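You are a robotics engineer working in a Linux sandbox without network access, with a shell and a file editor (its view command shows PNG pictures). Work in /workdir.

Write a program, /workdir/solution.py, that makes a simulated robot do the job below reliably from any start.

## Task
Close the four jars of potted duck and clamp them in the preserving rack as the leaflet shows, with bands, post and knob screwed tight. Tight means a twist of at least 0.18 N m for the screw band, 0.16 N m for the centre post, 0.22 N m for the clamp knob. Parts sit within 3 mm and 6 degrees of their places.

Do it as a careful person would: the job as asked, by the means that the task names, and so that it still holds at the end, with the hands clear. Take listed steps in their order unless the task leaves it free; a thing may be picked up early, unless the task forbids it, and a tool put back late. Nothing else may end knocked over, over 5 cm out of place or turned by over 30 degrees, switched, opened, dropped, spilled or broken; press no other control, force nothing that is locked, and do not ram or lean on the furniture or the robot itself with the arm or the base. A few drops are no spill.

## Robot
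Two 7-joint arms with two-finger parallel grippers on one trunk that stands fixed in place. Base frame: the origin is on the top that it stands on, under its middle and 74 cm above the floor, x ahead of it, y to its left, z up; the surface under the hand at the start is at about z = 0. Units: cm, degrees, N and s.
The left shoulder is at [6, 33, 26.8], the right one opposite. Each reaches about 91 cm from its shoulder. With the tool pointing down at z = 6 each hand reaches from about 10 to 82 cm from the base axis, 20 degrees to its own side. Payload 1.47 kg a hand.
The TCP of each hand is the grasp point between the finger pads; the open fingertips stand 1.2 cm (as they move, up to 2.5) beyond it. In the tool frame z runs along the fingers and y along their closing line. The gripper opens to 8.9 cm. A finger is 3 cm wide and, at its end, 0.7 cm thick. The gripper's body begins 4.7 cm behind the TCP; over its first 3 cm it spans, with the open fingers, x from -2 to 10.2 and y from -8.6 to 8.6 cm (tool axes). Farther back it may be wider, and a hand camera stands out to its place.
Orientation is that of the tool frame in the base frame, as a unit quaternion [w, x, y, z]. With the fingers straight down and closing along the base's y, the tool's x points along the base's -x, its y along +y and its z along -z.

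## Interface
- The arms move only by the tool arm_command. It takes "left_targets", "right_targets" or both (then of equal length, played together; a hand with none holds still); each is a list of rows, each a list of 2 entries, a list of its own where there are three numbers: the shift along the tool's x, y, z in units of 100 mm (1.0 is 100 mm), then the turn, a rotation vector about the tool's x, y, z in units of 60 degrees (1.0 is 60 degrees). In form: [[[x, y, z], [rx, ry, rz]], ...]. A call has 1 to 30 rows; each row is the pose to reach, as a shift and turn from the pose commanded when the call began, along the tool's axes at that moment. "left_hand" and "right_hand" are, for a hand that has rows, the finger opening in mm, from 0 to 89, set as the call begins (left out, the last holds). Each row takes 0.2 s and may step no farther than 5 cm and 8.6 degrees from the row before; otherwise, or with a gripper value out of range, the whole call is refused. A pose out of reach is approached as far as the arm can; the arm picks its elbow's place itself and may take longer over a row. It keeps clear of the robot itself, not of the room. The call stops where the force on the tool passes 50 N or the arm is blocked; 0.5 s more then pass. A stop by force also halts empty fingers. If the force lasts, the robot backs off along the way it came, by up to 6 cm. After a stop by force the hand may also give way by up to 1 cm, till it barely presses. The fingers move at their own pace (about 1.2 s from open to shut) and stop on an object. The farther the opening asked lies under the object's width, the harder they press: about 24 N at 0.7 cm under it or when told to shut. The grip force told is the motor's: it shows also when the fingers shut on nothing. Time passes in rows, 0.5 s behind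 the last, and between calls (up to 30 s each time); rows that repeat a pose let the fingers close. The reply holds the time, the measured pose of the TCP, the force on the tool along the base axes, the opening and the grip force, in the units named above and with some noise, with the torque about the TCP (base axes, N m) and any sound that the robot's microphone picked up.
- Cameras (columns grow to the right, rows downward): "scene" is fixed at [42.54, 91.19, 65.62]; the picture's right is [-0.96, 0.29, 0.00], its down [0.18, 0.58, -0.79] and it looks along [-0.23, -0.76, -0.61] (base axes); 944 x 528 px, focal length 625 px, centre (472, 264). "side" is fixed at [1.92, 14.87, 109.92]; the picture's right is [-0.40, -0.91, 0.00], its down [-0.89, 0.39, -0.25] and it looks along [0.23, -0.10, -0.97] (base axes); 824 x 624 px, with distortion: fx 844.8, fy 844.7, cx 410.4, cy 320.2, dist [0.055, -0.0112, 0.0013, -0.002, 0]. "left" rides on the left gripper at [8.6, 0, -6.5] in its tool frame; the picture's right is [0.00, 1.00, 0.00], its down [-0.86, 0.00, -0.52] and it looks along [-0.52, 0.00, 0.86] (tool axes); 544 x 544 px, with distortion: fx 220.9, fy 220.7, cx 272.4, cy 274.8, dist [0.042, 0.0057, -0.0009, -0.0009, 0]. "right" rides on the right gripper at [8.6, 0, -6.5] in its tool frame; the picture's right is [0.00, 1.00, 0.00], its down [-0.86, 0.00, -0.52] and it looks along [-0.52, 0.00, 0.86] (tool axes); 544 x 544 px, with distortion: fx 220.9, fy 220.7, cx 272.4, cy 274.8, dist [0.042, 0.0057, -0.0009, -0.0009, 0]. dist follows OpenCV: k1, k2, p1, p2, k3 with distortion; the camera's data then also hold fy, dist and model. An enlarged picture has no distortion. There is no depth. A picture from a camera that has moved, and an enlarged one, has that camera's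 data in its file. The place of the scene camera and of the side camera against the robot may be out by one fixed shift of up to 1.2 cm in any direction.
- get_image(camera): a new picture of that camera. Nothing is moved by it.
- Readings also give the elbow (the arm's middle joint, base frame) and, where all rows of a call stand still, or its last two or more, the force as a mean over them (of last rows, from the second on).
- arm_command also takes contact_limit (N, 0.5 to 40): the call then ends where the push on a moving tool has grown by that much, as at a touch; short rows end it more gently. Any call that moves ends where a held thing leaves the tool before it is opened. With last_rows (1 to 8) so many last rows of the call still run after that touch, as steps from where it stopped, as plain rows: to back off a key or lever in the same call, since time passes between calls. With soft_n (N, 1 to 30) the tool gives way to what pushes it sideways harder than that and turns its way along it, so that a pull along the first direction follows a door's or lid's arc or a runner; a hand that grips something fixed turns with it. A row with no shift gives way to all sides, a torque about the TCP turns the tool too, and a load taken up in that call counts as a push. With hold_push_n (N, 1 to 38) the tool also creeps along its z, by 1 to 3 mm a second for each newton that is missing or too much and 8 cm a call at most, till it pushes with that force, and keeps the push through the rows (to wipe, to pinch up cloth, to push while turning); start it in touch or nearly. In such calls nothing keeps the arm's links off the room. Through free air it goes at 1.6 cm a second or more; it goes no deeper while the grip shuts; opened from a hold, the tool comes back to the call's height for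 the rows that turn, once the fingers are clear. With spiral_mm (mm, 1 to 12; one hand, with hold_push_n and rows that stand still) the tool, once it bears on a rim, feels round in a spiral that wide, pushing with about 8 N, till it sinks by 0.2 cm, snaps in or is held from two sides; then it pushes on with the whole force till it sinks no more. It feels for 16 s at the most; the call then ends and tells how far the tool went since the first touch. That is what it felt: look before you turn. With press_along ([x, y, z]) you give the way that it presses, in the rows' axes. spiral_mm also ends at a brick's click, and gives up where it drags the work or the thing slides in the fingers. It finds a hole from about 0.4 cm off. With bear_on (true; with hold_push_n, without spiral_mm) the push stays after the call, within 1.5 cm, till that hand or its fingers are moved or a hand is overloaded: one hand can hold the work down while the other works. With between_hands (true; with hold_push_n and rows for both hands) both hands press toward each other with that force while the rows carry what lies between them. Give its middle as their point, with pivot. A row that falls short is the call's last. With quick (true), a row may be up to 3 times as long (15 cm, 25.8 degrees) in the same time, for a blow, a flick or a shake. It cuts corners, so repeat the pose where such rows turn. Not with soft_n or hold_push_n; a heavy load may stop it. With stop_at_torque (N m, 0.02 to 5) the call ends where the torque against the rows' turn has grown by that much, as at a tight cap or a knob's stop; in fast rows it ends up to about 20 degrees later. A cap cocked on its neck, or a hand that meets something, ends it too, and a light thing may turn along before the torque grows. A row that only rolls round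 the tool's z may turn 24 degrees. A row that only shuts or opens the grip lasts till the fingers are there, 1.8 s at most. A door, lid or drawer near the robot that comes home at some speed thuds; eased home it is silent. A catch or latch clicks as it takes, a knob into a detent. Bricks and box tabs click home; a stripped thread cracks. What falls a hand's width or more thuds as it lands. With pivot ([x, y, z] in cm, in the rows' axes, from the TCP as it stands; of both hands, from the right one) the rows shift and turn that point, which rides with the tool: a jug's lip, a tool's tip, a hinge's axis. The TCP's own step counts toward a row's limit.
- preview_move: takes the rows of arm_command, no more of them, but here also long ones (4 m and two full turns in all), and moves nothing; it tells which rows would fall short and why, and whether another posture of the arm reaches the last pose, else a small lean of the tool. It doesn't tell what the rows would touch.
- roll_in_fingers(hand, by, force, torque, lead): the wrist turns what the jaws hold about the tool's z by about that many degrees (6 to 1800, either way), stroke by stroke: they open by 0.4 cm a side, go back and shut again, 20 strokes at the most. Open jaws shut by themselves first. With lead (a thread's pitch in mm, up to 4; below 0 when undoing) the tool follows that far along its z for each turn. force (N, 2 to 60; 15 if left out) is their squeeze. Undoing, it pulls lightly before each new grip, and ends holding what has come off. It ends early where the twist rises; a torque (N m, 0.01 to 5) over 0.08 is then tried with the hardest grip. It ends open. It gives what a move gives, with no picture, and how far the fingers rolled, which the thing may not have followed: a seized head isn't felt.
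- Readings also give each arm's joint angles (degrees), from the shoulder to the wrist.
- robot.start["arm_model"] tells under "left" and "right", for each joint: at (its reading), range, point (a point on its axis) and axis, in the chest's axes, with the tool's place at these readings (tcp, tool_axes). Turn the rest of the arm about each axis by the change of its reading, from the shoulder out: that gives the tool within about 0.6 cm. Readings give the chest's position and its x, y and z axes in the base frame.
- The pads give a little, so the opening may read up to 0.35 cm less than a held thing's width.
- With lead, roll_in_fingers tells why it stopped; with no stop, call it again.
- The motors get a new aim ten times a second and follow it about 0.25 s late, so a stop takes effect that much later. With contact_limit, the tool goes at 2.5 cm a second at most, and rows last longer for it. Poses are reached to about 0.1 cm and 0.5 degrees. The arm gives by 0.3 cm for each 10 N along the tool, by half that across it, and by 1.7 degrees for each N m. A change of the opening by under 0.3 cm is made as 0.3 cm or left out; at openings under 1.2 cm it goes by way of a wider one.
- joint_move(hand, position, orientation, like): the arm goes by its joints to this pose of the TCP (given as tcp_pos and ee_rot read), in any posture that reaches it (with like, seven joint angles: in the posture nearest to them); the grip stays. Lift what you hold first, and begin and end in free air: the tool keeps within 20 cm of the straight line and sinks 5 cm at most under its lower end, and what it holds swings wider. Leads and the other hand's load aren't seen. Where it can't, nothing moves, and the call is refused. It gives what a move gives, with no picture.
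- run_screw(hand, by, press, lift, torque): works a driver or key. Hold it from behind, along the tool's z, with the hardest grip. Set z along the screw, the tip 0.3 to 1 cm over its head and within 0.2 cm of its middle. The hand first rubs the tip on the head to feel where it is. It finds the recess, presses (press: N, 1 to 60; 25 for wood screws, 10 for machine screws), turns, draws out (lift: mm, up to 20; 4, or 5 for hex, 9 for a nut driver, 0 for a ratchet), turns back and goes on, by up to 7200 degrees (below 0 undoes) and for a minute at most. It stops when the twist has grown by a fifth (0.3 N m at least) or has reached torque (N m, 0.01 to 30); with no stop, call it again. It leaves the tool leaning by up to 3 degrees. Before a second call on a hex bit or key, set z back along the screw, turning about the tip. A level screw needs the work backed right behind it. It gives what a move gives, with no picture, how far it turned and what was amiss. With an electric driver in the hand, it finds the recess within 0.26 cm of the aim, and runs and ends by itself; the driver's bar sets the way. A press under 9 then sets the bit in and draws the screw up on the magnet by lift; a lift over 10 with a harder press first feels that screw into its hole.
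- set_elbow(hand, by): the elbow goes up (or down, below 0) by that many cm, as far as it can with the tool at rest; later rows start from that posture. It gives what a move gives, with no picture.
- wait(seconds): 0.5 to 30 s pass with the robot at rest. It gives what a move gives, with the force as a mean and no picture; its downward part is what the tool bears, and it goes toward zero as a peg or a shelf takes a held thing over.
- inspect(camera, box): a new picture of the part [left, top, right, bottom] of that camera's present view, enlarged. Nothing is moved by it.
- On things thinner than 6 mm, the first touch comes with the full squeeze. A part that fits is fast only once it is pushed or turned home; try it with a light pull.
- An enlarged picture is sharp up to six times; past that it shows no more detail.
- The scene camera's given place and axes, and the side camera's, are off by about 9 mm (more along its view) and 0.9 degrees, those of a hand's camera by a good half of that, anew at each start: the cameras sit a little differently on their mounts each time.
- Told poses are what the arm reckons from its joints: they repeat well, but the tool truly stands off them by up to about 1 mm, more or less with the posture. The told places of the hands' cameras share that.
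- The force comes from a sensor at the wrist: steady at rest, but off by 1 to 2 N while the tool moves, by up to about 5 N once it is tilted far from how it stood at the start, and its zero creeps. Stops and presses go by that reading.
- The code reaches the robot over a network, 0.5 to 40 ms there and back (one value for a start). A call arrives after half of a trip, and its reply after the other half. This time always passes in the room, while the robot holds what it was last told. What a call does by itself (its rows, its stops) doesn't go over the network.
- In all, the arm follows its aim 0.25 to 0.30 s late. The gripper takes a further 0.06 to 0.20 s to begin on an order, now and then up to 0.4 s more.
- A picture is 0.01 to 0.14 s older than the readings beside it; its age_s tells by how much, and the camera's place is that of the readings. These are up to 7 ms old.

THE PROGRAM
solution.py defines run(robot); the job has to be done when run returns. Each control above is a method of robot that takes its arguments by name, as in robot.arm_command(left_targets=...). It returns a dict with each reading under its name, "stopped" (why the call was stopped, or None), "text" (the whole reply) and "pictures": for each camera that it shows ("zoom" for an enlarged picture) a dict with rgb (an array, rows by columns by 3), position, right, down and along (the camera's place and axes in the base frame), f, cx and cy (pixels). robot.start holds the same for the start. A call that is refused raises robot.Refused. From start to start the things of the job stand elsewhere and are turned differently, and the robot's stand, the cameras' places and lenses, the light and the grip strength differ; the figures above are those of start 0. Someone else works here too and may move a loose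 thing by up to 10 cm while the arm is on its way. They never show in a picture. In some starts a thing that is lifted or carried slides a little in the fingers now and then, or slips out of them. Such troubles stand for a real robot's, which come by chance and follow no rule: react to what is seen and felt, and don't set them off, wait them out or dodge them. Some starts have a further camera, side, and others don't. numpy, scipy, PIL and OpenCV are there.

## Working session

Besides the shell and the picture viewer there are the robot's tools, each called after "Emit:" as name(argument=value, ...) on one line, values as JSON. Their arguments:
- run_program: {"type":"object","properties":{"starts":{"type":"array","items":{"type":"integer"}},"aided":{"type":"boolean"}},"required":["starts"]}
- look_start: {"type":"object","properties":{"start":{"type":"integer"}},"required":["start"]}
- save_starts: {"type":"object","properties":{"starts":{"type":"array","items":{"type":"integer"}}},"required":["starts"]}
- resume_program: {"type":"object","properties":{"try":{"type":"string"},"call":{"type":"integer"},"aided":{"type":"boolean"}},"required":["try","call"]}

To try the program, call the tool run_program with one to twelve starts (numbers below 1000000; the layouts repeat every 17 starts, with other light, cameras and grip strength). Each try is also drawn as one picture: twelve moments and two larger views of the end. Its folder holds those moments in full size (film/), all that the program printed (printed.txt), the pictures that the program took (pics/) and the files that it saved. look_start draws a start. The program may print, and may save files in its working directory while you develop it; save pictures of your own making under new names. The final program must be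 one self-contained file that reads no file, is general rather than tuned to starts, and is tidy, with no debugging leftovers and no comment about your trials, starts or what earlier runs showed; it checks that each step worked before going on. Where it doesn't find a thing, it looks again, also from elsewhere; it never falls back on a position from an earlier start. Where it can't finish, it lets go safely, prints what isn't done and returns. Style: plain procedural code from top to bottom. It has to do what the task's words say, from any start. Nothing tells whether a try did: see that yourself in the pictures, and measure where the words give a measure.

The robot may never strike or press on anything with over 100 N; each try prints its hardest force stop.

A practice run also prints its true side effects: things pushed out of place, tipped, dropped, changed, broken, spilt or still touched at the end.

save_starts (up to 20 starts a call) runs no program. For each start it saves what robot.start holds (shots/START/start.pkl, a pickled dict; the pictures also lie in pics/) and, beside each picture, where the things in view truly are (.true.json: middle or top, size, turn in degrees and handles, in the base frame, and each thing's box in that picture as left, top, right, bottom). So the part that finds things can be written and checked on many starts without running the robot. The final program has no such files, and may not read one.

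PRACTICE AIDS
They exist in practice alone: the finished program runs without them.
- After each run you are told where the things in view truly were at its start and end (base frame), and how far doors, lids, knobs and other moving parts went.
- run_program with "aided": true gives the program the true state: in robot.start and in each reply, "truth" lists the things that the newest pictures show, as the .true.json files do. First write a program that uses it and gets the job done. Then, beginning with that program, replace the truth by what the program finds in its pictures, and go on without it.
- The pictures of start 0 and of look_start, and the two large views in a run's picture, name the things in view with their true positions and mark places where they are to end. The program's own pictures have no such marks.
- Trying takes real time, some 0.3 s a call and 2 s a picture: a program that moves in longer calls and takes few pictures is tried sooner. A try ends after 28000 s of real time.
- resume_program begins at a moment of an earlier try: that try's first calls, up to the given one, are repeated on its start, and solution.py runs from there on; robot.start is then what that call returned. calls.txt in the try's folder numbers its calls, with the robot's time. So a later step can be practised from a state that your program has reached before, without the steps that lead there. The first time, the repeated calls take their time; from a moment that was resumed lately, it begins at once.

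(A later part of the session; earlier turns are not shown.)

View /workdir/v/lid173.png

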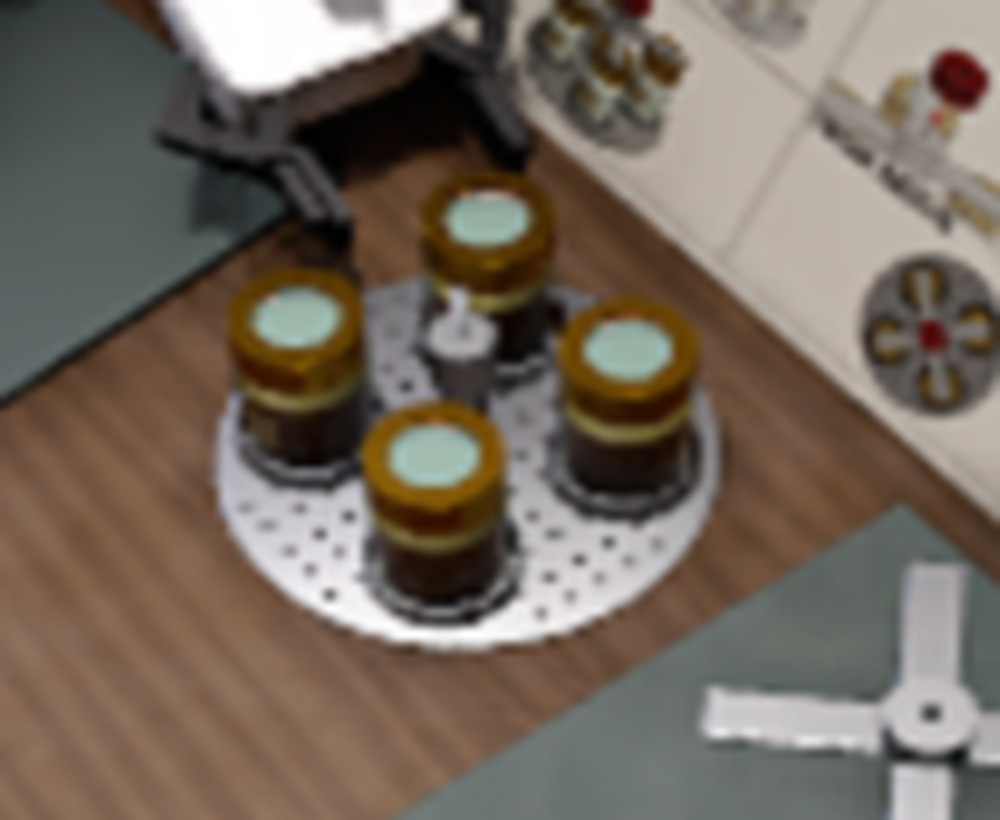

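```bash
cd /workdir && sed -n 520,1000p solution.py
```

```text
        points.append(np.stack([x + radius * np.cos(angles), y + radius * np.sin(angles), 0 * angles + height], 1))
        tangents.append(np.stack([-np.sin(angles), np.cos(angles), 0 * angles], 1))
    lines = list(looks.get("lines", []))
    for radius, low, high in looks.get("walls", []):
        if norm(eye[:2]) > 1.5 * radius:
            for angle in np.arctan2(eye[Y], eye[X]) + np.array([-1, 1]) * np.arccos(radius / norm(eye[:2])):
                lines.append([(radius * np.cos(angle), radius * np.sin(angle), height) for height in (low, high)])
    for start, end in np.array(lines):
        points.append(np.linspace(start, end, int(min(3 + 2.5 * norm(end - start), 42)))[1:-1])
        tangents.append(np.tile((end - start) / norm(end - start), (len(points[-1]), 1)))
    points, tangents = np.concatenate(points), np.concatenate(tangents)
    rays, shown = eye - points + 1e-6, np.ones(len(points), bool)
    for x, y, inner, outer, low, high in looks.get("opaque", []):
        reach = (np.linspace(low + 0.02, high - 0.02, 24)[:, None] - points[:, Z]) / rays[:, Z]
        radius = norm(points[:, :2] + reach[..., None] * rays[:, :2] - (x, y), axis=2)
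        shown &= ~((reach > 0) & (reach < 1) & (radius > inner + 0.03) & (radius < outer - 0.03)).any(0)
    return points[shown], tangents[shown]


def support(view, poses, edges, slack):
    """For each pose, the share of an outline that lies on edges of the picture, within slack pixels."""
    points, tangents = edges
    at = pixels(view, poses, points)
    course = pixels(view, poses, points + 0.05 * tangents) - at
    direction = np.rint(np.arctan2(course[..., 1], course[..., 0]) / np.pi * DIRECTIONS).astype(int) % DIRECTIONS
    height, width = view["rgb"].shape[:2]
    column, row = np.clip(at[..., 0], 0, width - 1).astype(int), np.clip(at[..., 1], 0, height - 1).astype(int)
    inside = (column > 0) & (column < width - 1) & (row > 0) & (row < height - 1)
    return (inside / (1 + (view["distances"][direction, row, column].astype(np.float32) / slack) ** 2)).mean(-1)


def fit(view, kind, pose, spread, tries=3, rounds=28):
    """The pose near a guess at which a thing's outline suits the picture best, and how well it does.

    spread tells how uncertain the guess is, as shifts of its top face and turns about it.
    """
    spread = np.maximum(spread, 1e-4)
    pivot = up(LOOKS[kind]["face"][1])
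    scale = view["f"] / max((inv(view["pose"]) @ pose @ pivot)[Z, 3], 5)
    random = np.random.default_rng(0)
    results = []
    for attempt in range(tries):
        mean, cover, found = np.zeros(6), np.diag(spread ** 2), pose
        if attempt % 3 == 1:
            cover[3:5, 3:5] *= 0.01
        coarse = max(spread[X] * scale * (0.2 if attempt % 3 == 2 else 0.5), 2)
        for k, slack in enumerate(np.geomspace(coarse, 1.5, rounds)):
            if k % 7 == 0:
                edges = outline(LOOKS[kind], (inv(found) @ view["pose"])[:3, 3])
            steps = random.multivariate_normal(mean, cover, 240, check_valid="ignore")
            scores = support(view, pose @ pivot @ nudge(steps) @ inv(pivot), edges, slack)
            scores -= 0.005 * ((steps / spread) ** 2).sum(1)
            best = steps[np.argsort(-scores)[:30]]
            cover = 0.3 * cover + 0.7 * (best - mean).T @ (best - mean) / len(best)
            mean = best.mean(0)
            found = pose @ pivot @ nudge(mean) @ inv(pivot)
        results.append((float(support(view, found, edges, 2)) - 0.005 * ((mean / spread) ** 2).sum(), attempt, found))
    score, _, found = max(results)
    return found, score


def colour_suits(view, kind, poses):
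    """Whether the face that shows at each pose has the colour of that kind of thing."""
    kind = "seal" if kind == "lid" and (poses[..., Z, Z] < 0).all() else kind
    radius, height = SEAL if kind == "seal" else LOOKS[kind]["face"]
    if kind in ("band", "knob") and (np.abs(poses[..., Z, Z]) < 0.5).all():
        radius, height = 1, PARTS[kind]["at"]
    ring = carry(turned(np.arange(0, 360, 45)), np.array([[radius, 0, height]]))[:, 0]
    at = pixels(view, poses, np.r_[ring, [[0, 0, height]]])
    at = np.clip(at, 0, np.array(view["rgb"].shape[1::-1]) - 1).astype(int)
    samples = view["rgb"][at[..., 1], at[..., 0]] + 1.0
    red, green, blue = np.moveaxis(np.median(samples[..., :-1, :], -2), -1, 0)
    hole = samples[..., -1, :].sum(-1) / (red + green + blue)
    grey = (green > 0.8 * red) & (green < 1.2 * red) & (blue > 0.75 * green)
    return {"jar": (green > 0.75 * red) & (blue < 0.86 * green) & (blue > 0.25 * green),
            "lid": (green > 0.9 * red) & (blue > 0.76 * green) & (green > 80),
            "seal": (green < 0.68 * red) & (blue < 0.45 * red),
            "band": (blue < 0.45 * green) | ((red > 235) & (hole < 0.8)),
            "knob": (green < 0.5 * red) | ((red > 200) & (green < 0.85 * red) & (blue > 0.85 * green)),
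            "post": grey, "cross": grey}.get(kind, red > 0)


def doubt(kind, shift, tilt):
    tilt = min(tilt, 1) if kind in ("rack", "leaflet") else tilt
    return [shift, shift, shift, tilt, tilt, 3 * (kind in ("rack", "cross", "leaflet"))]


def refit(view, kind, pose, shift):
    """Fits a thing that may be tilted, starting both from a guess and from that guess set level."""
    face = up(LOOKS[kind]["face"][1])
    guesses = (pose, levelled(pose @ face) @ inv(face))
    return max((fit(view, kind, guess, doubt(kind, shift, 10)) for guess in guesses), key=lambda each: each[1])


def candidates(view, kind, stances):
    """Poses that a thing of a kind may have in a wide view, each with its score.

    stances are the poses in which it may rest over a spot of the table.
    """
    looks = LOOKS[kind]
    keyed = kind in ("rack", "cross")
    rims = dict(circles=[circle for circle in looks["circles"] if circle[:2] == (0, 0)]) if keyed else looks
    xs, ys = np.arange(42 if kind == "leaflet" else -9, 66, 0.35), np.arange(-60, 84, 0.35)
    spots = np.stack(np.meshgrid(xs, ys, 0, indexing="ij"), -1)[:, :, 0]
    face = stances[0] @ up(looks["face"][1])
    at = pixels(view, up(face[Z, 3]), spots)
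    inside = ((at > 5) & (at < np.array(view["rgb"].shape[1::-1]) - 5)).all(2)
    slack = 0.25 * view["f"] / (view["pose"] - face)[Z, 3]
    scores = np.zeros((len(stances),) + inside.shape, np.float32)
    for stance, plane in zip(stances, scores):
        edges = [each[::2] for each in outline(rims, (inv(stance) @ up(50))[:3, 3])]
        plane[inside] = np.concatenate([support(view, poses, edges, slack) * colour_suits(view, kind, poses)
                                        for poses in np.array_split(frame(spots[inside]) @ stance, 30)])
    likeliest, scores = np.asarray(stances)[scores.argmax(0)], scores.max(0)
    peaks = (scores == cv2.dilate(scores, np.ones((9, 9)))) & (scores > 0.35)
    count = 1 if kind in ("rack", "leaflet") else PARTS[kind]["count"] + 8
    found = []
    for pose in (frame(spots[peaks]) @ likeliest[peaks])[np.argsort(-scores[peaks])[:count]]:
        poses = pose @ turned(np.arange(-45, 45, 3.0) if keyed else np.zeros(1))
        pose = poses[support(view, poses, outline(looks, (inv(pose) @ view["pose"])[:3, 3]), slack).argmax()]
        found.append(fit(view, kind, pose, doubt(kind, 0.6, 12), rounds=21))
    return sorted(found, key=lambda each: -each[1])


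# ---------------------------------------------------------------- finding things

def known(kind, fitted=False):
    return [thing for thing in things if thing["kind"] == kind and thing["fitted"] == fitted]


def forget(*gone):
    things[:] = [thing for thing in things if not any(thing is each for each in gone)]


def covers(view, thing, point):
    """Whether a point lies, in a view, in front of or behind a thing."""
    ray = point - view["pose"][:3, 3]
    body = PARTS[thing["kind"]]["body"]
    for radius, low, high in body[-1:] if thing["kind"] == "cross" else body:
        axis = carry(thing["pose"], np.linspace([0, 0, low], [0, 0, high], 6)) - view["pose"][:3, 3]
        if norm(np.cross(axis, ray / norm(ray)), axis=1).min() < radius + 0.3:
            return True
    return False


def printed(point):
    """Whether a point lies on or behind the leaflet, whose drawings look like the parts."""
    spots = [inv(leaflet["pose"]) @ np.r_[point, 1] for leaflet in known("leaflet")]
    return any(spot[X] > -0.5 and abs(spot[Y]) < 22 for spot in spots)


def new_thing(kind, pose, score):
    return dict(kind=kind, pose=pose, score=score, fitted=False, tight=False, lost=False, failures=[])


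def look_around(hand, kinds):
    """Enters the things of these kinds that a hand's camera sees from where it is."""
    wide = wide_view(hand)
    for kind in kinds:
        for pose, score in candidates(wide, kind, [up(0 if kind in ("rack", "leaflet") else 0.45)]):
            thing = new_thing(kind, pose, score)
            same = [each for each in things if each["kind"] == kind and norm(top(each) - top(thing)) < 3]
            hidden = kind != "rack" and any(covers(wide, each, top(thing)) for each in things
                                            if each["kind"] not in (kind, "rack") and each["score"] > score - 0.1)
            if score < 0.45 or hidden or any(each["fitted"] or each["score"] > 0.7 for each in same):
                continue
            if kind != "leaflet":
                if printed(top(thing)):
                    continue
                view = close_view(hand, kind, pose)
                thing["pose"], thing["score"] = refit(view, kind, pose, 0.4)
                if not colour_suits(view, kind, thing["pose"]) or abs(thing["pose"][Z, 3] - 0.5) > 2:
                    continue
            if thing["score"] > max([PARTS[kind]["sure"]] + [each["score"] for each in same]):
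                forget(*same)
                things.append(thing)
        spare = PARTS[kind]["count"] - len(known(kind, fitted=True))
        forget(*sorted(known(kind), key=lambda each: -each["score"])[spare:])


def lookouts():
    """Tool poses that overlook the table: first from above, then from lower down and aslant."""
    high = [("left", 16), ("left", 58), ("right", 2), ("right", -20)]
    low = [("left", 38, 30, 60), ("left", 32, 60, -40), ("right", 40, -18, -50), ("right", 22, -6, 20)]
    return ([(hand, pointing([23, y, 44], 0, 14)) for hand, y in high]
            + [(hand, pointing([x, y, 32], yaw, 5)) for hand, x, y, yaw in low])


def missing(kinds):
    return [kind for kind in kinds if len(known(kind)) + len(known(kind, fitted=True)) < PARTS[kind]["count"]]


def survey(kinds):
    """Looks from one place after another till all the things of these kinds are known."""
    for hand, pose in lookouts():
        if not missing(kinds):
            return
        if bring(hand, rest_posture(hand, pose)):
            look_around(hand, kinds)


def landings(kind):
    """Groups of stances in which a part may come to rest after a fall."""
    radius, height = PARTS[kind]["body"][0][0], PARTS[kind]["body"][-1][2]
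    ways = [frame(), up(height) @ turned(180, Y)] if "fallen" in LOOKS[kind] else [frame()]
    levels = (0.7,) if kind in ("jar", "post") else (1, 7.8)
    lying = turned(np.arange(0, 360, 10)) @ up(radius + 0.5) @ turned(90, Y) @ up(-height / 2)
    return [[up(level) @ way] for level in levels for way in ways] + [lying] * (kind not in ("lid", "cross"))


def on_its_side(thing):
    return 60 < lean(thing["pose"]) < 120


def perched(kind, pose):
    """Whether a part is too high up to lie on the table."""
    return centre_of(kind, pose)[Z] > PARTS[kind]["body"][-1][2] / 2 + 3.5


def entered(kind, pose):
    """Whether a part of a kind is already known to be at a pose."""
    return any(norm(centre_of(kind, thing["pose"]) - centre_of(kind, pose)) < 3
               for thing in things if thing["kind"] == kind)


def could_lie(hand, kind, pose):
    """Whether a lost part could be at a pose: in free room, low down unless a jar bears it, and not edge-on."""
    centre, height = centre_of(kind, pose), PARTS[kind]["body"][-1][2]
    jars = [norm((thing["pose"][:3, 3] - centre)[:2]) for thing in things if thing["kind"] == "jar"]
    crown = np.array([[[*centre[:2], centre[Z] + min(0.4 * height, 1), 0.2]]])
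    eye = (inv(pose) @ tool(hand) @ rig["lens"][hand])[:3, 3]
    return (not entered(kind, pose) and crowding(crown, obstacles(hand), 1)[0] < BLOCKED
            and (not perched(kind, pose) or min(jars, default=9) < 4) and not printed(centre)
            and (kind != "lid" or abs(eye[Z]) > 0.45 * norm(eye)))


def look_for(hand, kind):
    """What a hand's camera sees that may be a lost part of a kind, however it lies."""
    wide = wide_view(hand)
    hints = [hint for stances in landings(kind) for hint in candidates(wide, kind, stances)
             if hint[1] > 0.45 and could_lie(hand, kind, hint[0])]
    finds = []
    for guess, _ in sorted(hints, key=lambda hint: -hint[1])[:8]:
        view = close_view(hand, kind, guess)
        pose, score = refit(view, kind, guess, 0.5)
        if score > PARTS[kind]["sure"] and colour_suits(view, kind, pose) and could_lie(hand, kind, pose):
            likelihood = 0.07 * (lean(pose) > 120) - 0.12 * perched(kind, pose) - 0.003 * abs(askew(pose))
            finds.append(new_thing(kind, pose, score + likelihood))
    return finds


def enter(finds, least):
    """Enters the best finds that have more than a least score, for as long as parts are missing."""
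    for find in sorted(finds, key=lambda each: -each["score"]):
        if find["score"] > least and missing([find["kind"]]) and not entered(find["kind"], find["pose"]):
            things.append(find)


def search(hand, kind):
    """Finds parts that have been moved or have fallen, looking from where a hand is and then from elsewhere.

    Those of the kind that lay on their side are looked for anew, since they may have rolled on.
    """
    forget(*filter(on_its_side, known(kind)))
    rise(hand)
    glide(hand, up(HOVER + 7 - tool(hand)[Z, 3]) @ tool(hand))
    finds = look_for(hand, kind)
    for hand, pose in lookouts():
        enter(finds, 0.72)
        if missing([kind]) and bring(hand, rest_posture(hand, pose)):
            finds += look_for(hand, kind)
    enter(finds, 0)


def calibrate(hand, rack):
    """Finds how a hand's camera truly sits on its mount, from views of the rack all round the tool's axis."""
    around = obstacles(hand)
    heading = bearing(SHOULDER[hand], rack["pose"][:3, 3])
    for pitch in (0, 20, 40):
        aim = pointing(rack["pose"][:3, 3], heading, pitch)
        poses = [aim @ turned(roll) @ frame([-aside, 0, -distance])
                 for roll, aside, distance in ((-135, 0, 17), (-45, 0, 22), (45, 0, 17), (135, 0, 22), (80, 6, 20))]
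        plans = [best_way(hand, [[pose]], WIDEST, around) for pose in poses]
        if all(cost < 15 for cost, _, _ in plans):
            break
    cameras, sights = [], []
    for _, _, joints in plans:
        if joints and bring(hand, joints[0]):
            view = close_view(hand, "rack", rack["pose"])
            pose, score = fit(view, "rack", rack["pose"], [0.7, 0.7, 0.7, 1.5, 1.5, 2], rounds=35)
            if score > 0.55:
                cameras.append(view["pose"] @ inv(rig["mount"][hand]))
                sights.append(inv(view["pose"]) @ pose)
    if len(sights) < 4:
        return False
    corners = np.array([(x, y, PLATE) for x in (-7, 7) for y in (-7, 7)])

    def errors(step):
        points = carry(np.array(cameras) @ nudge(step) @ np.array(sights), corners)
        return np.r_[(points - points.mean(0)).ravel(), (points[..., Z] - PLATE).ravel(), 0.04 * step]

    solution = least_squares(errors, np.zeros(6), loss="soft_l1", f_scale=0.05)
    if np.abs(solution.fun).max() > 0.25:
        return False
    rig["mount"][hand] = nudge(solution.x)
    rack["pose"] = levelled(cameras[0] @ rig["mount"][hand] @ sights[0])
    rack["pose"][Z, 3] = 0
    return True


def take_stock():
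    """Calibrates both hand cameras on the rack and finds all the parts."""
    for hand in SIDE:
        for _ in range(3):
            survey(["rack"])
            if missing(["rack"]):
                raise RuntimeError("the rack is not to be seen")
            if calibrate(hand, known("rack")[0]):
                break
            forget(known("rack")[0])
        else:
            raise RuntimeError(f"the {hand} camera could not be calibrated")
    for hand, pose in lookouts()[:4]:
        if bring(hand, rest_posture(hand, pose)):
            look_around(hand, [kind for kind in LOOKS if kind != "rack"])
    survey(list(LOOKS))


# ---------------------------------------------------------------- taking hold

def grips(kind, pitch):
    """The tool poses, in a part's frame, that hold it at a pitch, as deep as the table under it allows."""
    part = PARTS[kind]
    from_below = min(part["bite"], part["body"][-1][2] - part["at"] - 0.15)
    bite = np.interp(abs(pitch), (0, 45, 90, 180), (part["bite"], part["bite"] / 2, 0.7, from_below))
    yaws = np.arange(0, 360, 90 if kind == "cross" else 15)
    return turned(yaws) @ pointing([0, 0, part["at"]], 0, pitch) @ up(bite - finger_length(part["width"]))


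def steep(thing, grip):
    """Whether a grip is so far from a part's top that the hand could not set it in its place."""
    return 180 - lean(grip) > PARTS[thing["kind"]]["slant"] + 20


def standoff(kind):
    """From a grip back to where the fingertips are clear of the part."""
    part = PARTS[kind]
    return up(part["at"] - part["bite"] - part["body"][-1][2] - 1.5)


def shunned(hand, thing, poses):
    """A cost for tool poses that are like those in which a hand has failed with a thing."""
    cost = np.zeros(len(poses))
    for failed in [pose for each, pose in thing["failures"] if each == hand]:
        angles = Rotation.from_matrix((inv(failed) @ poses)[:, :3, :3]).magnitude()
        cost += 1.5 + 5 * np.exp(-(angles / 0.6) ** 2)
    return cost


def fail(hand, thing, pose):
    thing["failures"].append((hand, pose))
    return False


def plan_hold(hand, thing, pitch, roll=0):
    """The best way for a hand to take hold of a thing at a pitch: its cost, the grip and the posture to start in."""
    kind = thing["kind"]
    holds = grips(kind, pitch)
    inner = thing["pose"] @ holds
    outer = inner @ standoff(kind)
    bias = 0.15 * min(abs(pitch), 180 - abs(pitch)) + shunned(hand, thing, inner)
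    cost, index, joints = best_way(hand, np.stack([hovering(outer), outer, inner], 1), PARTS[kind]["width"] + 1.6,
                                   obstacles(hand, [thing]), bias, roll)
    return (cost, holds[index], joints[0]) if joints else (np.inf, None, None)


def plan_release(hand, thing, grip, goal):
    """The best way to bring a held thing to a goal: its cost, the goal as turned for it and the posture to start in."""
    kind = thing["kind"]
    goals = goal @ turned(np.arange(0, 360, 90 if kind == "cross" else 15))
    ways = np.stack([hovering(goals @ grip), up(PARTS[kind]["entry"] + 1.5) @ goals @ grip, goals @ grip], 1)
    cost, index, joints = best_way(hand, ways, PARTS[kind]["width"] + 1.2, obstacles(hand, [thing]),
                                   shunned(hand, thing, ways[:, -1]))
    return (cost, goals[index], joints[0]) if joints else (np.inf, None, None)


def plan_passing(giver, thing, grip):
    """The best way to pass a held part to the other hand, which takes it from its top with the fingers crosswise.

    Returns the cost, the giver's posture, the taker's grip and the taker's posture to start in.
    """
    width, taker = PARTS[thing["kind"]]["width"], OTHER[giver]
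    takes = np.array([take for take in grips(thing["kind"], 0) if abs(take[:3, Y] @ grip[:3, Y]) < 0.13])
    around = obstacles(giver, [thing])
    best = (np.inf, None, None, None)
    for tilt in (90, 60, 30, 0):
        poses = frame(MEETING) @ turned(SIDE[giver] * tilt, X) @ turned(np.arange(0, 360, 30))
        for pose in poses[lean(poses @ grip) > 82]:
            cost, _, giving = best_way(giver, [[pose @ grip @ up(-8), pose @ grip]], width, around)
            if giving and cost < best[0]:
                more, index, taking = best_way(taker, np.stack([pose @ takes @ up(-9), pose @ takes], 1), width + 1.6,
                                               obstacles(taker, [thing], giving[1]))
                if taking and cost + more < best[0]:
                    best = (cost + more, giving[1], takes[index], taking[0])
    return best


def choose_hold(thing, goal):
    """The best hand, grip and starting posture for a thing that is to be carried to a goal, with their cost.

    Where no grip takes it straight there with ease, the grip may be one to pass it on or to set it down with.
    """
    best = (np.inf, None)
    for pitch in PITCHES:
        for hand in SIDE:
            if abs(pitch) <= PARTS[thing["kind"]]["slant"] and 0.15 * abs(pitch) < best[0] - 3:
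                cost, grip, joints = plan_hold(hand, thing, pitch)
                if cost < best[0]:
                    cost += plan_release(hand, thing, grip, goal)[0]
                if cost < best[0]:
                    best = (cost, (hand, grip, joints))
    if best[0] > DETOUR:
        for pitch in PITCHES:
            for hand in SIDE:
                cost, grip, joints = plan_hold(hand, thing, pitch)
                if cost + DETOUR < best[0] and steep(thing, grip):
                    cost += min(plan_passing(hand, thing, grip)[0], DETOUR)
                if cost + DETOUR < best[0]:
                    best = (cost + DETOUR, (hand, grip, joints))
    return best


def sight(hand, thing, tilt=False):
    """Measures anew where a thing stands, from close by; tells whether it is there."""
    kind = thing["kind"]
    view = close_view(hand, kind, thing["pose"])
    if tilt:
        pose, score = refit(view, kind, thing["pose"], 0.3)
    elif thing["fitted"] or kind == "rack":
        pose, score = fit(view, kind, thing["pose"], np.multiply(doubt(kind, 0.3, 0), [1, 1, 0.1, 0, 0, 0.3]))
    else:
        pose, score = fit(view, kind, thing["pose"], doubt(kind, 0.5, 0))
    if score > PARTS[kind]["sure"] - 0.15:
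        thing["pose"] = pose
    return score > PARTS[kind]["sure"] - 0.15


def gripping(hand, kind):
    return -0.45 < rig["now"][hand + "_finger_gap"] - PARTS[kind]["width"] < 0.3


def close_in(hand, thing, grip):
    """Brings the open fingers from a hover round a thing, looking at it on the way; tells whether they got there."""
    kind, planned = thing["kind"], thing["pose"] @ grip
    set_gap(hand, PARTS[kind]["width"] + 1.6)
    for near in (False, True):
        thing["lost"] = not sight(hand, thing, tilt=near and not thing["fitted"])
        if thing["lost"] or apart(planned, thing["pose"] @ grip, 1.5, 7):
            return False
        over = thing["pose"] @ grip @ standoff(kind)
        if glide(hand, over, 1, contact_limit=6) or apart(tool(hand), over, 1, 4):
            return fail(hand, thing, planned)
    glide(hand, thing["pose"] @ grip, 0.3, contact_limit=5)
    if apart(tool(hand), thing["pose"] @ grip, 0.35, 3):
        glide(hand, thing["pose"] @ grip @ standoff(kind), 1)
        return fail(hand, thing, planned)
    return True


def reach_for(hand, thing, grip, joints):
    return close_in(hand, thing, grip) if bring(hand, joints) else fail(hand, thing, thing["pose"] @ grip)


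def let_go(hand, kind):
    """Opens the fingers and draws them back from a part."""
    set_gap(hand, PARTS[kind]["width"] + 1.2)
    rig["held"][hand] = None
    glide(hand, tool(hand) @ standoff(kind), 1)


def holding(hand):
```

```bash
cd /workdir && sed -n 1000,1467p solution.py
```

```text
def holding(hand):
    """Measures how the held part sits in the fingers; tells whether it is still there."""
    thing, grip = rig["held"][hand]
    kind = thing["kind"]
    if gripping(hand, kind):
        across = bearing((0, 0), grip[:3, Y]) - 90
        square = turned(90 * round(across / 90) if kind == "cross" else across)
        guess = tool(hand) @ inv(grip) @ square
        play = [0.4, 0.08, 0.4, 1.5, 8, 3 * (kind == "cross")]
        pose, score = fit(close_view(hand, kind, guess, 1), kind, guess, play)
        if score > 0.3:
            rig["held"][hand] = (thing, square @ inv(pose) @ tool(hand))
        return True
    rig["held"][hand] = None
    thing["lost"] = True
    return False


def pick_up(hand, thing, grip, joints):
    if not reach_for(hand, thing, grip, joints):
        return False
    unladen = rig["now"][hand + "_wrist_force"][Z]
    set_gap(hand, PARTS[thing["kind"]]["width"] - 0.8)
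    if not gripping(hand, thing["kind"]):
        fail(hand, thing, tool(hand))
        let_go(hand, thing["kind"])
        return False
    rig["held"][hand] = (thing, grip)
    glide(hand, up(2) @ tool(hand), 0.5)
    if unladen - rig["now"][hand + "_wrist_force"][Z] > HEAVY:
        glide(hand, up(-2) @ tool(hand), 0.5)
        let_go(hand, thing["kind"])
        return fail(hand, thing, thing["pose"] @ grip)
    rise(hand)
    return holding(hand)


def held_pose(hand):
    return tool(hand) @ inv(rig["held"][hand][1])


def pass_over(giver):
    """Passes a part that is held from below or from the side to the other hand; tells whether that holds it."""
    thing, grip = rig["held"][giver]
    kind, taker, lying = thing["kind"], OTHER[giver], thing["pose"]
    _, giving, take, taking = plan_passing(giver, thing, grip)
    arrived = giving is not None and bring(giver, giving)
    if not (holding(giver) and arrived):
        return False
    thing["pose"] = held_pose(giver)
    if travel(taker, taking) and close_in(taker, thing, take):
        set_gap(taker, PARTS[kind]["width"] - 0.8)
        if gripping(taker, kind):
            rig["held"][taker] = (thing, take)
    thing["pose"] = lying
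    empty = giver if rig["held"][taker] else taker
    let_go(empty, kind)
    glide(empty, tool(empty) @ up(-6), 2)
    return holding(OTHER[empty]) and empty == giver


def clear_spots(thing, aside):
    """Places on the table with room for a part, the nearest to where it lay first, but at least aside from there."""
    spots = thing["pose"][:2, 3] + np.mgrid[-40:41:4, -60:61:4].reshape(2, -1).T
    free = (np.abs(spots[:, X] - 31) < 13) & (np.abs(spots[:, Y] - 15) < 50)
    free &= norm(spots - thing["pose"][:2, 3], axis=1) >= aside
    for other in things:
        if other is not thing and PARTS[other["kind"]]["body"]:
            reach = PARTS[other["kind"]]["body"][0][0] + PARTS[thing["kind"]]["body"][0][0]
            free &= norm(spots - other["pose"][:2, 3], axis=1) > reach + 1.5
    return sorted(spots[free], key=lambda spot: norm(spot - thing["pose"][:2, 3]))[:60]


def put_down(hand, aside=0):
    """Sets the held part down on a clear spot, upright if the grip allows."""
    thing, grip = rig["held"][hand]
    body = PARTS[thing["kind"]]["body"]
    stance = levelled(thing["pose"]) if steep(thing, grip) else frame()
    height = 1 + np.interp(lean(stance), (0, 90, 180), (0, body[0][0], body[-1][2]))
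    fail(hand, thing, thing["pose"] @ grip)
    goals = [frame([*spot, height], stance[:3, :3]) for spot in clear_spots(thing, aside)]
    plans = (plan_release(hand, thing, grip, goal) for goal in goals)
    for _, goal, joints in islice((plan for plan in plans if plan[0] < np.inf), 3):
        if bring(hand, joints):
            glide(hand, up(1.5) @ goal @ grip, 1.5, contact_limit=5)
            break
    for _ in range(8):
        if not gripping(hand, thing["kind"]) or glide(hand, up(-3) @ tool(hand), 0.1, contact_limit=4):
            break
    thing["pose"], thing["lost"] = held_pose(hand), not gripping(hand, thing["kind"])
    let_go(hand, thing["kind"])


def draw_out(thing):
    """Takes a part that lies hemmed in on its side by its ends and draws it into the open; tells whether it did."""
    radius, _, length = PARTS[thing["kind"]]["body"][-1]
    if length + 1.6 > WIDEST or not on_its_side(thing):
        return False
    grip = frame([0, 1.4 - radius - finger_length(length), length / 2], spin(X, -90))
    holds = np.concatenate([turned(np.arange(0, 360, 15)) @ grip @ turned(roll) @ frame([aside, 0, 0])
                            for roll in (0, 180) for aside in (-1.5, 1.5)])
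    inner, plans = thing["pose"] @ holds, []
    for pull in spin(Z, np.arange(0, 360, 30)) @ (8, 0, 0.2):
        ways = np.stack([hovering(inner), up(6) @ inner, frame(pull) @ inner, frame(pull / 2) @ inner, inner], 1)
        plans += [(*best_way(hand, ways, length + 1.6, obstacles(hand, [thing])), hand, pull) for hand in SIDE]
    _, index, joints, hand, pull = min(plans, key=lambda each: each[0])
    if not (joints and bring(hand, joints[0])):
        return False
    set_gap(hand, length + 1.6)
    if glide(hand, up(3) @ inner[index], 1, contact_limit=6) or not sight(hand, thing, tilt=True):
        return False
    if glide(hand, thing["pose"] @ holds[index], 0.3, contact_limit=5):
        return False
    set_gap(hand, length - 1.2)
    glide(hand, frame(pull) @ tool(hand), 0.5, contact_limit=10)
    set_gap(hand, length + 1.6)
    return True


def make_room(thing):
    """Sets aside the nearest loose part that hems a thing in and can itself be gripped."""
    def distance(other):
        return norm(centre_of(other["kind"], other["pose"]) - centre_of(thing["kind"], thing["pose"]))

    loose = [other for other in things if "width" in PARTS[other["kind"]] and not other["fitted"]]
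    for other in sorted(loose, key=distance)[1:]:
        plan = choose_hold(other, other["pose"])[1] if distance(other) < 11 else None
        if plan:
            hand, grip, joints = plan
            if pick_up(hand, other, grip, joints):
                put_down(hand, aside=12)
            if other["lost"]:
                forget(other)
            return


# ---------------------------------------------------------------- putting parts in place

def lower_onto(hand, goal):
    """Lowers the held part from just over its seat till it bears; tells whether it went home."""
    part = PARTS[rig["held"][hand][0]["kind"]]
    grip = rig["held"][hand][1]
    for _ in range(2):
        glide(hand, goal @ up(part["entry"] + 0.4) @ grip, 0.5, contact_limit=5)
    seated = goal[Z, 3] + part["rest"]
    for push in (4, 7):
        glide(hand, goal @ up(-0.2) @ grip, 0.1, contact_limit=push)
        if held_pose(hand)[Z, 3] < seated + 0.2:
            return True
    steer(hand, np.zeros((3, 6)), hold_push_n=6, spiral_mm=3, press_along=(-tool(hand)[Z, :3]).tolist())
    return held_pose(hand)[Z, 3] < seated + 0.3


def set_on(hand, seat, offset):
    """Carries the held part to its place on a seat and lets it go there; tells whether it sits."""
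    thing = rig["held"][hand][0]
    kind = thing["kind"]
    for _ in range(3):
        _, goal, joints = plan_release(hand, thing, rig["held"][hand][1], seat["pose"] @ offset)
        if goal is None:
            return False
        turned_offset = inv(seat["pose"]) @ goal
        arrived = bring(hand, joints)
        if not holding(hand):
            return False
        if not arrived:
            fail(hand, thing, goal @ rig["held"][hand][1])
            continue
        seat["lost"] = not sight(hand, seat)
        if seat["lost"]:
            return False
        goal = seat["pose"] @ turned_offset
        glide(hand, goal @ up(PARTS[kind]["entry"] + 1.5) @ rig["held"][hand][1], 1.5, contact_limit=6)
        if not holding(hand):
            return False
        if lower_onto(hand, goal):
            resting = goal @ up(PARTS[kind]["rest"])
            drag = (held_pose(hand) - resting)[:3, 3] * (1, 1, 0)
            let_go(hand, kind)
            thing["pose"] = frame(drag) @ resting
            thing["lost"] = not sight(hand, thing, tilt=True)
            thing["fitted"] = not thing["lost"] and not apart(thing["pose"], frame(drag) @ resting, 0.5, 4)
            if thing["fitted"]:
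                thing["pose"] = resting
            seat["lost"] = norm(drag) > 0.4
            return thing["fitted"]
        fail(hand, thing, goal @ rig["held"][hand][1])
        rise(hand)
        if not holding(hand):
            return False
    return False


def find_rack_again():
    """Looks for the rack anew and takes what is fitted to it along to where it stands now."""
    rack = known("rack")[0]
    forget(rack)
    survey(["rack"])
    if missing(["rack"]):
        raise RuntimeError("the rack is not to be seen")
    found = known("rack")[0]
    forget(found)
    things.append(rack)
    poses = levelled(found["pose"]) @ turned(np.arange(0, 360, 90))
    poses[:, Z, 3] = 0
    shift = poses[np.argmax(poses[:, :3, X] @ rack["pose"][:3, X])] @ inv(rack["pose"])
    for thing in things:
        if thing["fitted"] or thing is rack:
            thing["pose"], thing["lost"] = shift @ thing["pose"], False


def next_parts(kind, goal):
    """The loose parts of a kind to choose from: first any that lie at the goal, last those elsewhere in the rack."""
    def within(distance, pose):
        return [thing for thing in known(kind) if norm((centre_of(kind, thing["pose"]) - pose[:3, 3])[:2]) < distance]

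    in_rack = [id(thing) for thing in within(9, known("rack")[0]["pose"])]
    return within(7, goal) or [thing for thing in known(kind) if id(thing) not in in_rack] or known(kind)


def install(kind, seat, offset):
    """Fetches a part of a kind and sets it on a seat."""
    hand, fresh_starts = "left", 4
    for _ in range(14):
        if missing([kind]):
            search(hand, kind)
        goal = seat["pose"] @ offset
        resting = goal @ up(PARTS[kind]["rest"])
        for thing in known(kind):
            if kind != "cross" and norm((thing["pose"] - resting)[:3, 3]) < 0.45 and lean(thing["pose"]) < 5:
                thing["pose"], thing["fitted"] = resting, True
                return thing
        plans = [(*choose_hold(thing, goal), thing) for thing in next_parts(kind, goal)]
        _, plan, thing = min(plans, key=lambda each: each[0], default=(np.inf, None, None))
        if plan is None and fresh_starts:
            fresh_starts -= 1
            if thing and not draw_out(thing):
                make_room(thing)
            forget(*known(kind))
            continue
        if plan is None:
            raise RuntimeError(f"no {kind} is to be seen within reach")
        hand, grip, joints = plan
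        if pick_up(hand, thing, grip, joints) and steep(thing, grip):
            pass_over(hand)
            hand = OTHER[hand] if rig["held"][OTHER[hand]] else hand
        done = rig["held"][hand] and not steep(*rig["held"][hand]) and set_on(hand, seat, offset)
        if rig["held"][hand]:
            put_down(hand)
        if seat["lost"]:
            find_rack_again()
        if done:
            return thing
        if thing["lost"]:
            forget(thing)
    raise RuntimeError(f"the {kind} could not be put in its place")


# ---------------------------------------------------------------- screwing

def reach_to_turn(thing, roll):
    """Brings a hand's open fingers round a fitted part, along its axis; returns the hand and the grip."""
    for _ in range(5):
        plans = [(*plan_hold(hand, thing, 0, roll), hand) for hand in SIDE]
        _, grip, joints, hand = min(plans, key=lambda each: each[0])
        if grip is not None and reach_for(hand, thing, grip, joints):
            return hand, grip
        if thing["lost"]:
            find_rack_again()
    raise RuntimeError(f"the {thing['kind']} cannot be reached to screw it")


def gone_down(hand, thing, home):
    """Lets go of a part that has been turned and looks whether it sits at its home."""
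    let_go(hand, thing["kind"])
    thing["pose"] = home
    down = sight(hand, thing, tilt=True) and lean(thing["pose"]) < 4 and thing["pose"][Z, 3] < home[Z, 3] + 0.22
    thing["pose"] = frame(thing["pose"][:3, 3], home[:3, :3])
    return down


def twist_felt(hand, thing):
    """The torque on a hand about a thing's upright axis, in N m."""
    lever = (tool(hand)[:3, 3] - thing["pose"][:3, 3]) / 100
    return (rig["now"][hand + "_ft_torque"] + np.cross(lever, rig["now"][hand + "_wrist_force"]))[Z]


def twist_tight(hand, thing):
    """Turns a part in small steps till the wrist feels that it is tight; tells whether it did.

    It aims well above the twist asked for, and settles for less only where the fingers slip.
    """
    part, start, most = PARTS[thing["kind"]], tool(hand), 0
    step = as_step(inv(start) @ thing["pose"] @ turned(-2) @ inv(thing["pose"]) @ start)
    for _ in range(12):
        steer(hand, np.zeros((3, 6)))
        slack, before = twist_felt(hand, thing), most
        set_gap(hand, part["width"] - 0.8)
        for _ in range(STROKE // 2):
            steer(hand, [step] * 4)
            most = max(most, twist_felt(hand, thing) - slack)
            if most > 1.45 * part["tight"]:
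                return True
        if most == before > 1.15 * part["tight"]:
            return True
        set_gap(hand, part["width"] + 1)
        glide(hand, start)
    return most > part["tight"]


def screw_home(thing):
    """Screws the post or the knob down till it is tight."""
    kind, part = thing["kind"], PARTS[thing["kind"]]
    height = thing["pose"][Z, 3] - part["rest"]
    for _ in range(3):
        hand, _ = reach_to_turn(thing, 90)
        for _ in range(5):
            if order("roll_in_fingers", hand=hand, by=1800, force=15, torque=1.2 * part["tight"], lead=1):
                break
        home = up(height - thing["pose"][Z, 3]) @ thing["pose"]
        turn_back(hand)
        tight = twist_tight(hand, thing)
        thing["tight"] = gone_down(hand, thing, home) and tight
        if thing["tight"]:
            return
    raise RuntimeError(f"the {kind} does not screw down tight")


def turn_back(hand):
    """Rolls the open hand back, if its last joint has no room for a stroke."""
    room = JOINT_HIGH[6] - JOINT_SIGN[hand][6] * rig["now"][hand + "_joint angles"][6]
    if room < 2 * STROKE:
        glide(hand, tool(hand) @ turned(-2 * STROKE))


def run_down(band):
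    """Spins a band down its thread, pressing on it so that the jar stands still."""
    part = PARTS["band"]
    height = band["pose"][Z, 3] - part["rest"]
    for _ in range(3):
        hand, grip = reach_to_turn(band, 180)
        home = up(height - band["pose"][Z, 3]) @ band["pose"]
        for left in np.linspace(band["pose"][Z, 3] - height, 0, 4)[:3]:
            glide(hand, up(left) @ home @ grip, 0.5)
            set_gap(hand, part["width"] - 0.8)
            steer(hand, [(0, 0, 0, 0, 0, max(angle, 0)) for angle in range(-24, 181, 12)], hold_push_n=8)
            set_gap(hand, part["width"] + 1)
            glide(hand, up(0.25) @ tool(hand))
            steer(hand, [(0, 0, 0, 0, 0, -angle) for angle in range(20, 181, 20)])
        if gone_down(hand, band, home):
            return
    raise RuntimeError("a band does not run down its thread")


def plan_tightening(rack, jar, band):
    """Chooses a hand that holds a jar from the side and a grip for the other hand on its band."""
    best = (np.inf, None)
    outward = bearing(rack["pose"][:3, 3], jar["pose"][:3, 3])
    for holder, twister in OTHER.items():
        beside = obstacles(holder, [jar])
        for heading in outward + 180 + np.arange(-70, 71, 10):
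            hold = pointing((jar["pose"] @ up(3.7))[:3, 3], heading, 75) @ up(-1.2)
            way = [hovering(hold @ up(-7)), hold @ up(-7), hold @ up(-3.5), hold]
            cost, _, holder_joints = best_way(holder, [way], 7.2, beside, shunned(holder, jar, hold[None]),
                                              limit=min(best[0], BLOCKED))
            if not holder_joints:
                continue
            start = frame(band["pose"][:3, 3], spin(Z, heading + STROKE / 2))
            inner = start @ np.array([grips("band", pitch)[0] for pitch in (0, -15, -30)])
            outer = inner @ standoff("band")
            ways = np.stack([hovering(outer), outer, start @ turned(-STROKE) @ inv(start) @ inner, inner], 1)
            around, bias = obstacles(twister, [jar, band], holder_joints[1]), (0, 2, 4) + shunned(twister, band, inner)
            more, index, twister_joints = best_way(twister, ways, 6.3, around, bias, STROKE)
            if twister_joints and cost + more < best[0]:
                grip = inv(band["pose"]) @ inner[index]
                best = (cost + more, (holder, inv(band["pose"]) @ hold, holder_joints[0], grip, twister_joints[0]))
    return best[1]


def steady(hand, band, hold):
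    """Takes hold of a band's jar from a hover beside it; tells whether it did."""
    set_gap(hand, 7.2)
    if glide(hand, band["pose"] @ hold @ up(-7), 1.5, contact_limit=8):
        return False
    band["lost"] = not sight(hand, band)
    if band["lost"] or glide(hand, band["pose"] @ hold @ up(-5), 1, contact_limit=8):
        return False
    glide(hand, band["pose"] @ hold, 0.4, contact_limit=6)
    if apart(tool(hand), band["pose"] @ hold, 0.8, 4):
        return False
    set_gap(hand, PARTS["jar"]["width"] - 0.8)
    return gripping(hand, "jar")


def tighten(rack, jar, band):
    """Tightens a band with one hand while the other holds its jar."""
    for _ in range(5):
        plan = plan_tightening(rack, jar, band)
        if plan is None:
            break
        holder, hold, holder_joints, grip, twister_joints = plan
        twister = OTHER[holder]
        if bring(holder, holder_joints):
            if steady(holder, band, hold):
                if travel(twister, twister_joints) and close_in(twister, band, grip):
                    tight = twist_tight(twister, band)
                    band["tight"] = gone_down(twister, band, band["pose"]) and tight
                park(twister)
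            set_gap(holder, 7.2)
            if tool(holder)[Z, 3] < HOVER / 2:
                glide(holder, band["pose"] @ hold @ up(-7), 1)
            rise(holder)
        if band["tight"]:
            return
        fail(holder, jar, band["pose"] @ hold)
        if band["lost"]:
            find_rack_again()
    raise RuntimeError("a band cannot be tightened")


# ---------------------------------------------------------------- the job

def begin(robot):
    things.clear()
    rig.update(robot=robot, now=robot.start, held=dict.fromkeys(SIDE), mount=dict.fromkeys(SIDE, frame()))
    rig["lens"] = {hand: inv(tool(hand)) @ camera_pose(robot.start["pictures"][hand]) for hand in SIDE}
    rig["parked"] = {hand: rest_posture(hand, pointing([28, 74 * side, 36], 62 * side)) for hand, side in SIDE.items()}


def assemble():
    take_stock()
    rack = known("rack")[0]
    post = install("post", rack, up(PLATE))
    screw_home(post)
    jars = [install("jar", rack, frame([x, y, PLATE])) for x, y in RINGS]
    lids = [install("lid", jar, up(6.56)) for jar in jars]
    bands = []
    for lid in lids:
        bands.append(install("band", lid, up(-0.51)))
        run_down(bands[-1])
    for jar, band in zip(jars, bands):
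        tighten(rack, jar, band)
    post["pose"] = frame(post["pose"][:3, 3], rack["pose"][:3, :3])
    cross = install("cross", post, up(8.14))
    screw_home(install("knob", cross, up(1.8)))


def report():
    """Prints what is not done."""
    for kind in ("post", "jar", "lid", "band", "cross", "knob"):
        fitted = known(kind, fitted=True)
        if len(fitted) < PARTS[kind]["count"]:
            print(f"Not done: {PARTS[kind]['count'] - len(fitted)} x {kind} not in place.")
        if "tight" in PARTS[kind] and not all(thing["tight"] for thing in fitted):
            print(f"Not done: {sum(not thing['tight'] for thing in fitted)} x {kind} not screwed tight.")


def run(robot):
    begin(robot)
    try:
        assemble()
    except (RuntimeError, robot.Refused) as trouble:
        print(f"Stopped: {trouble}.")
    for hand in SIDE:
        if rig["held"][hand]:
            put_down(hand)
        park(hand)
    report()
```

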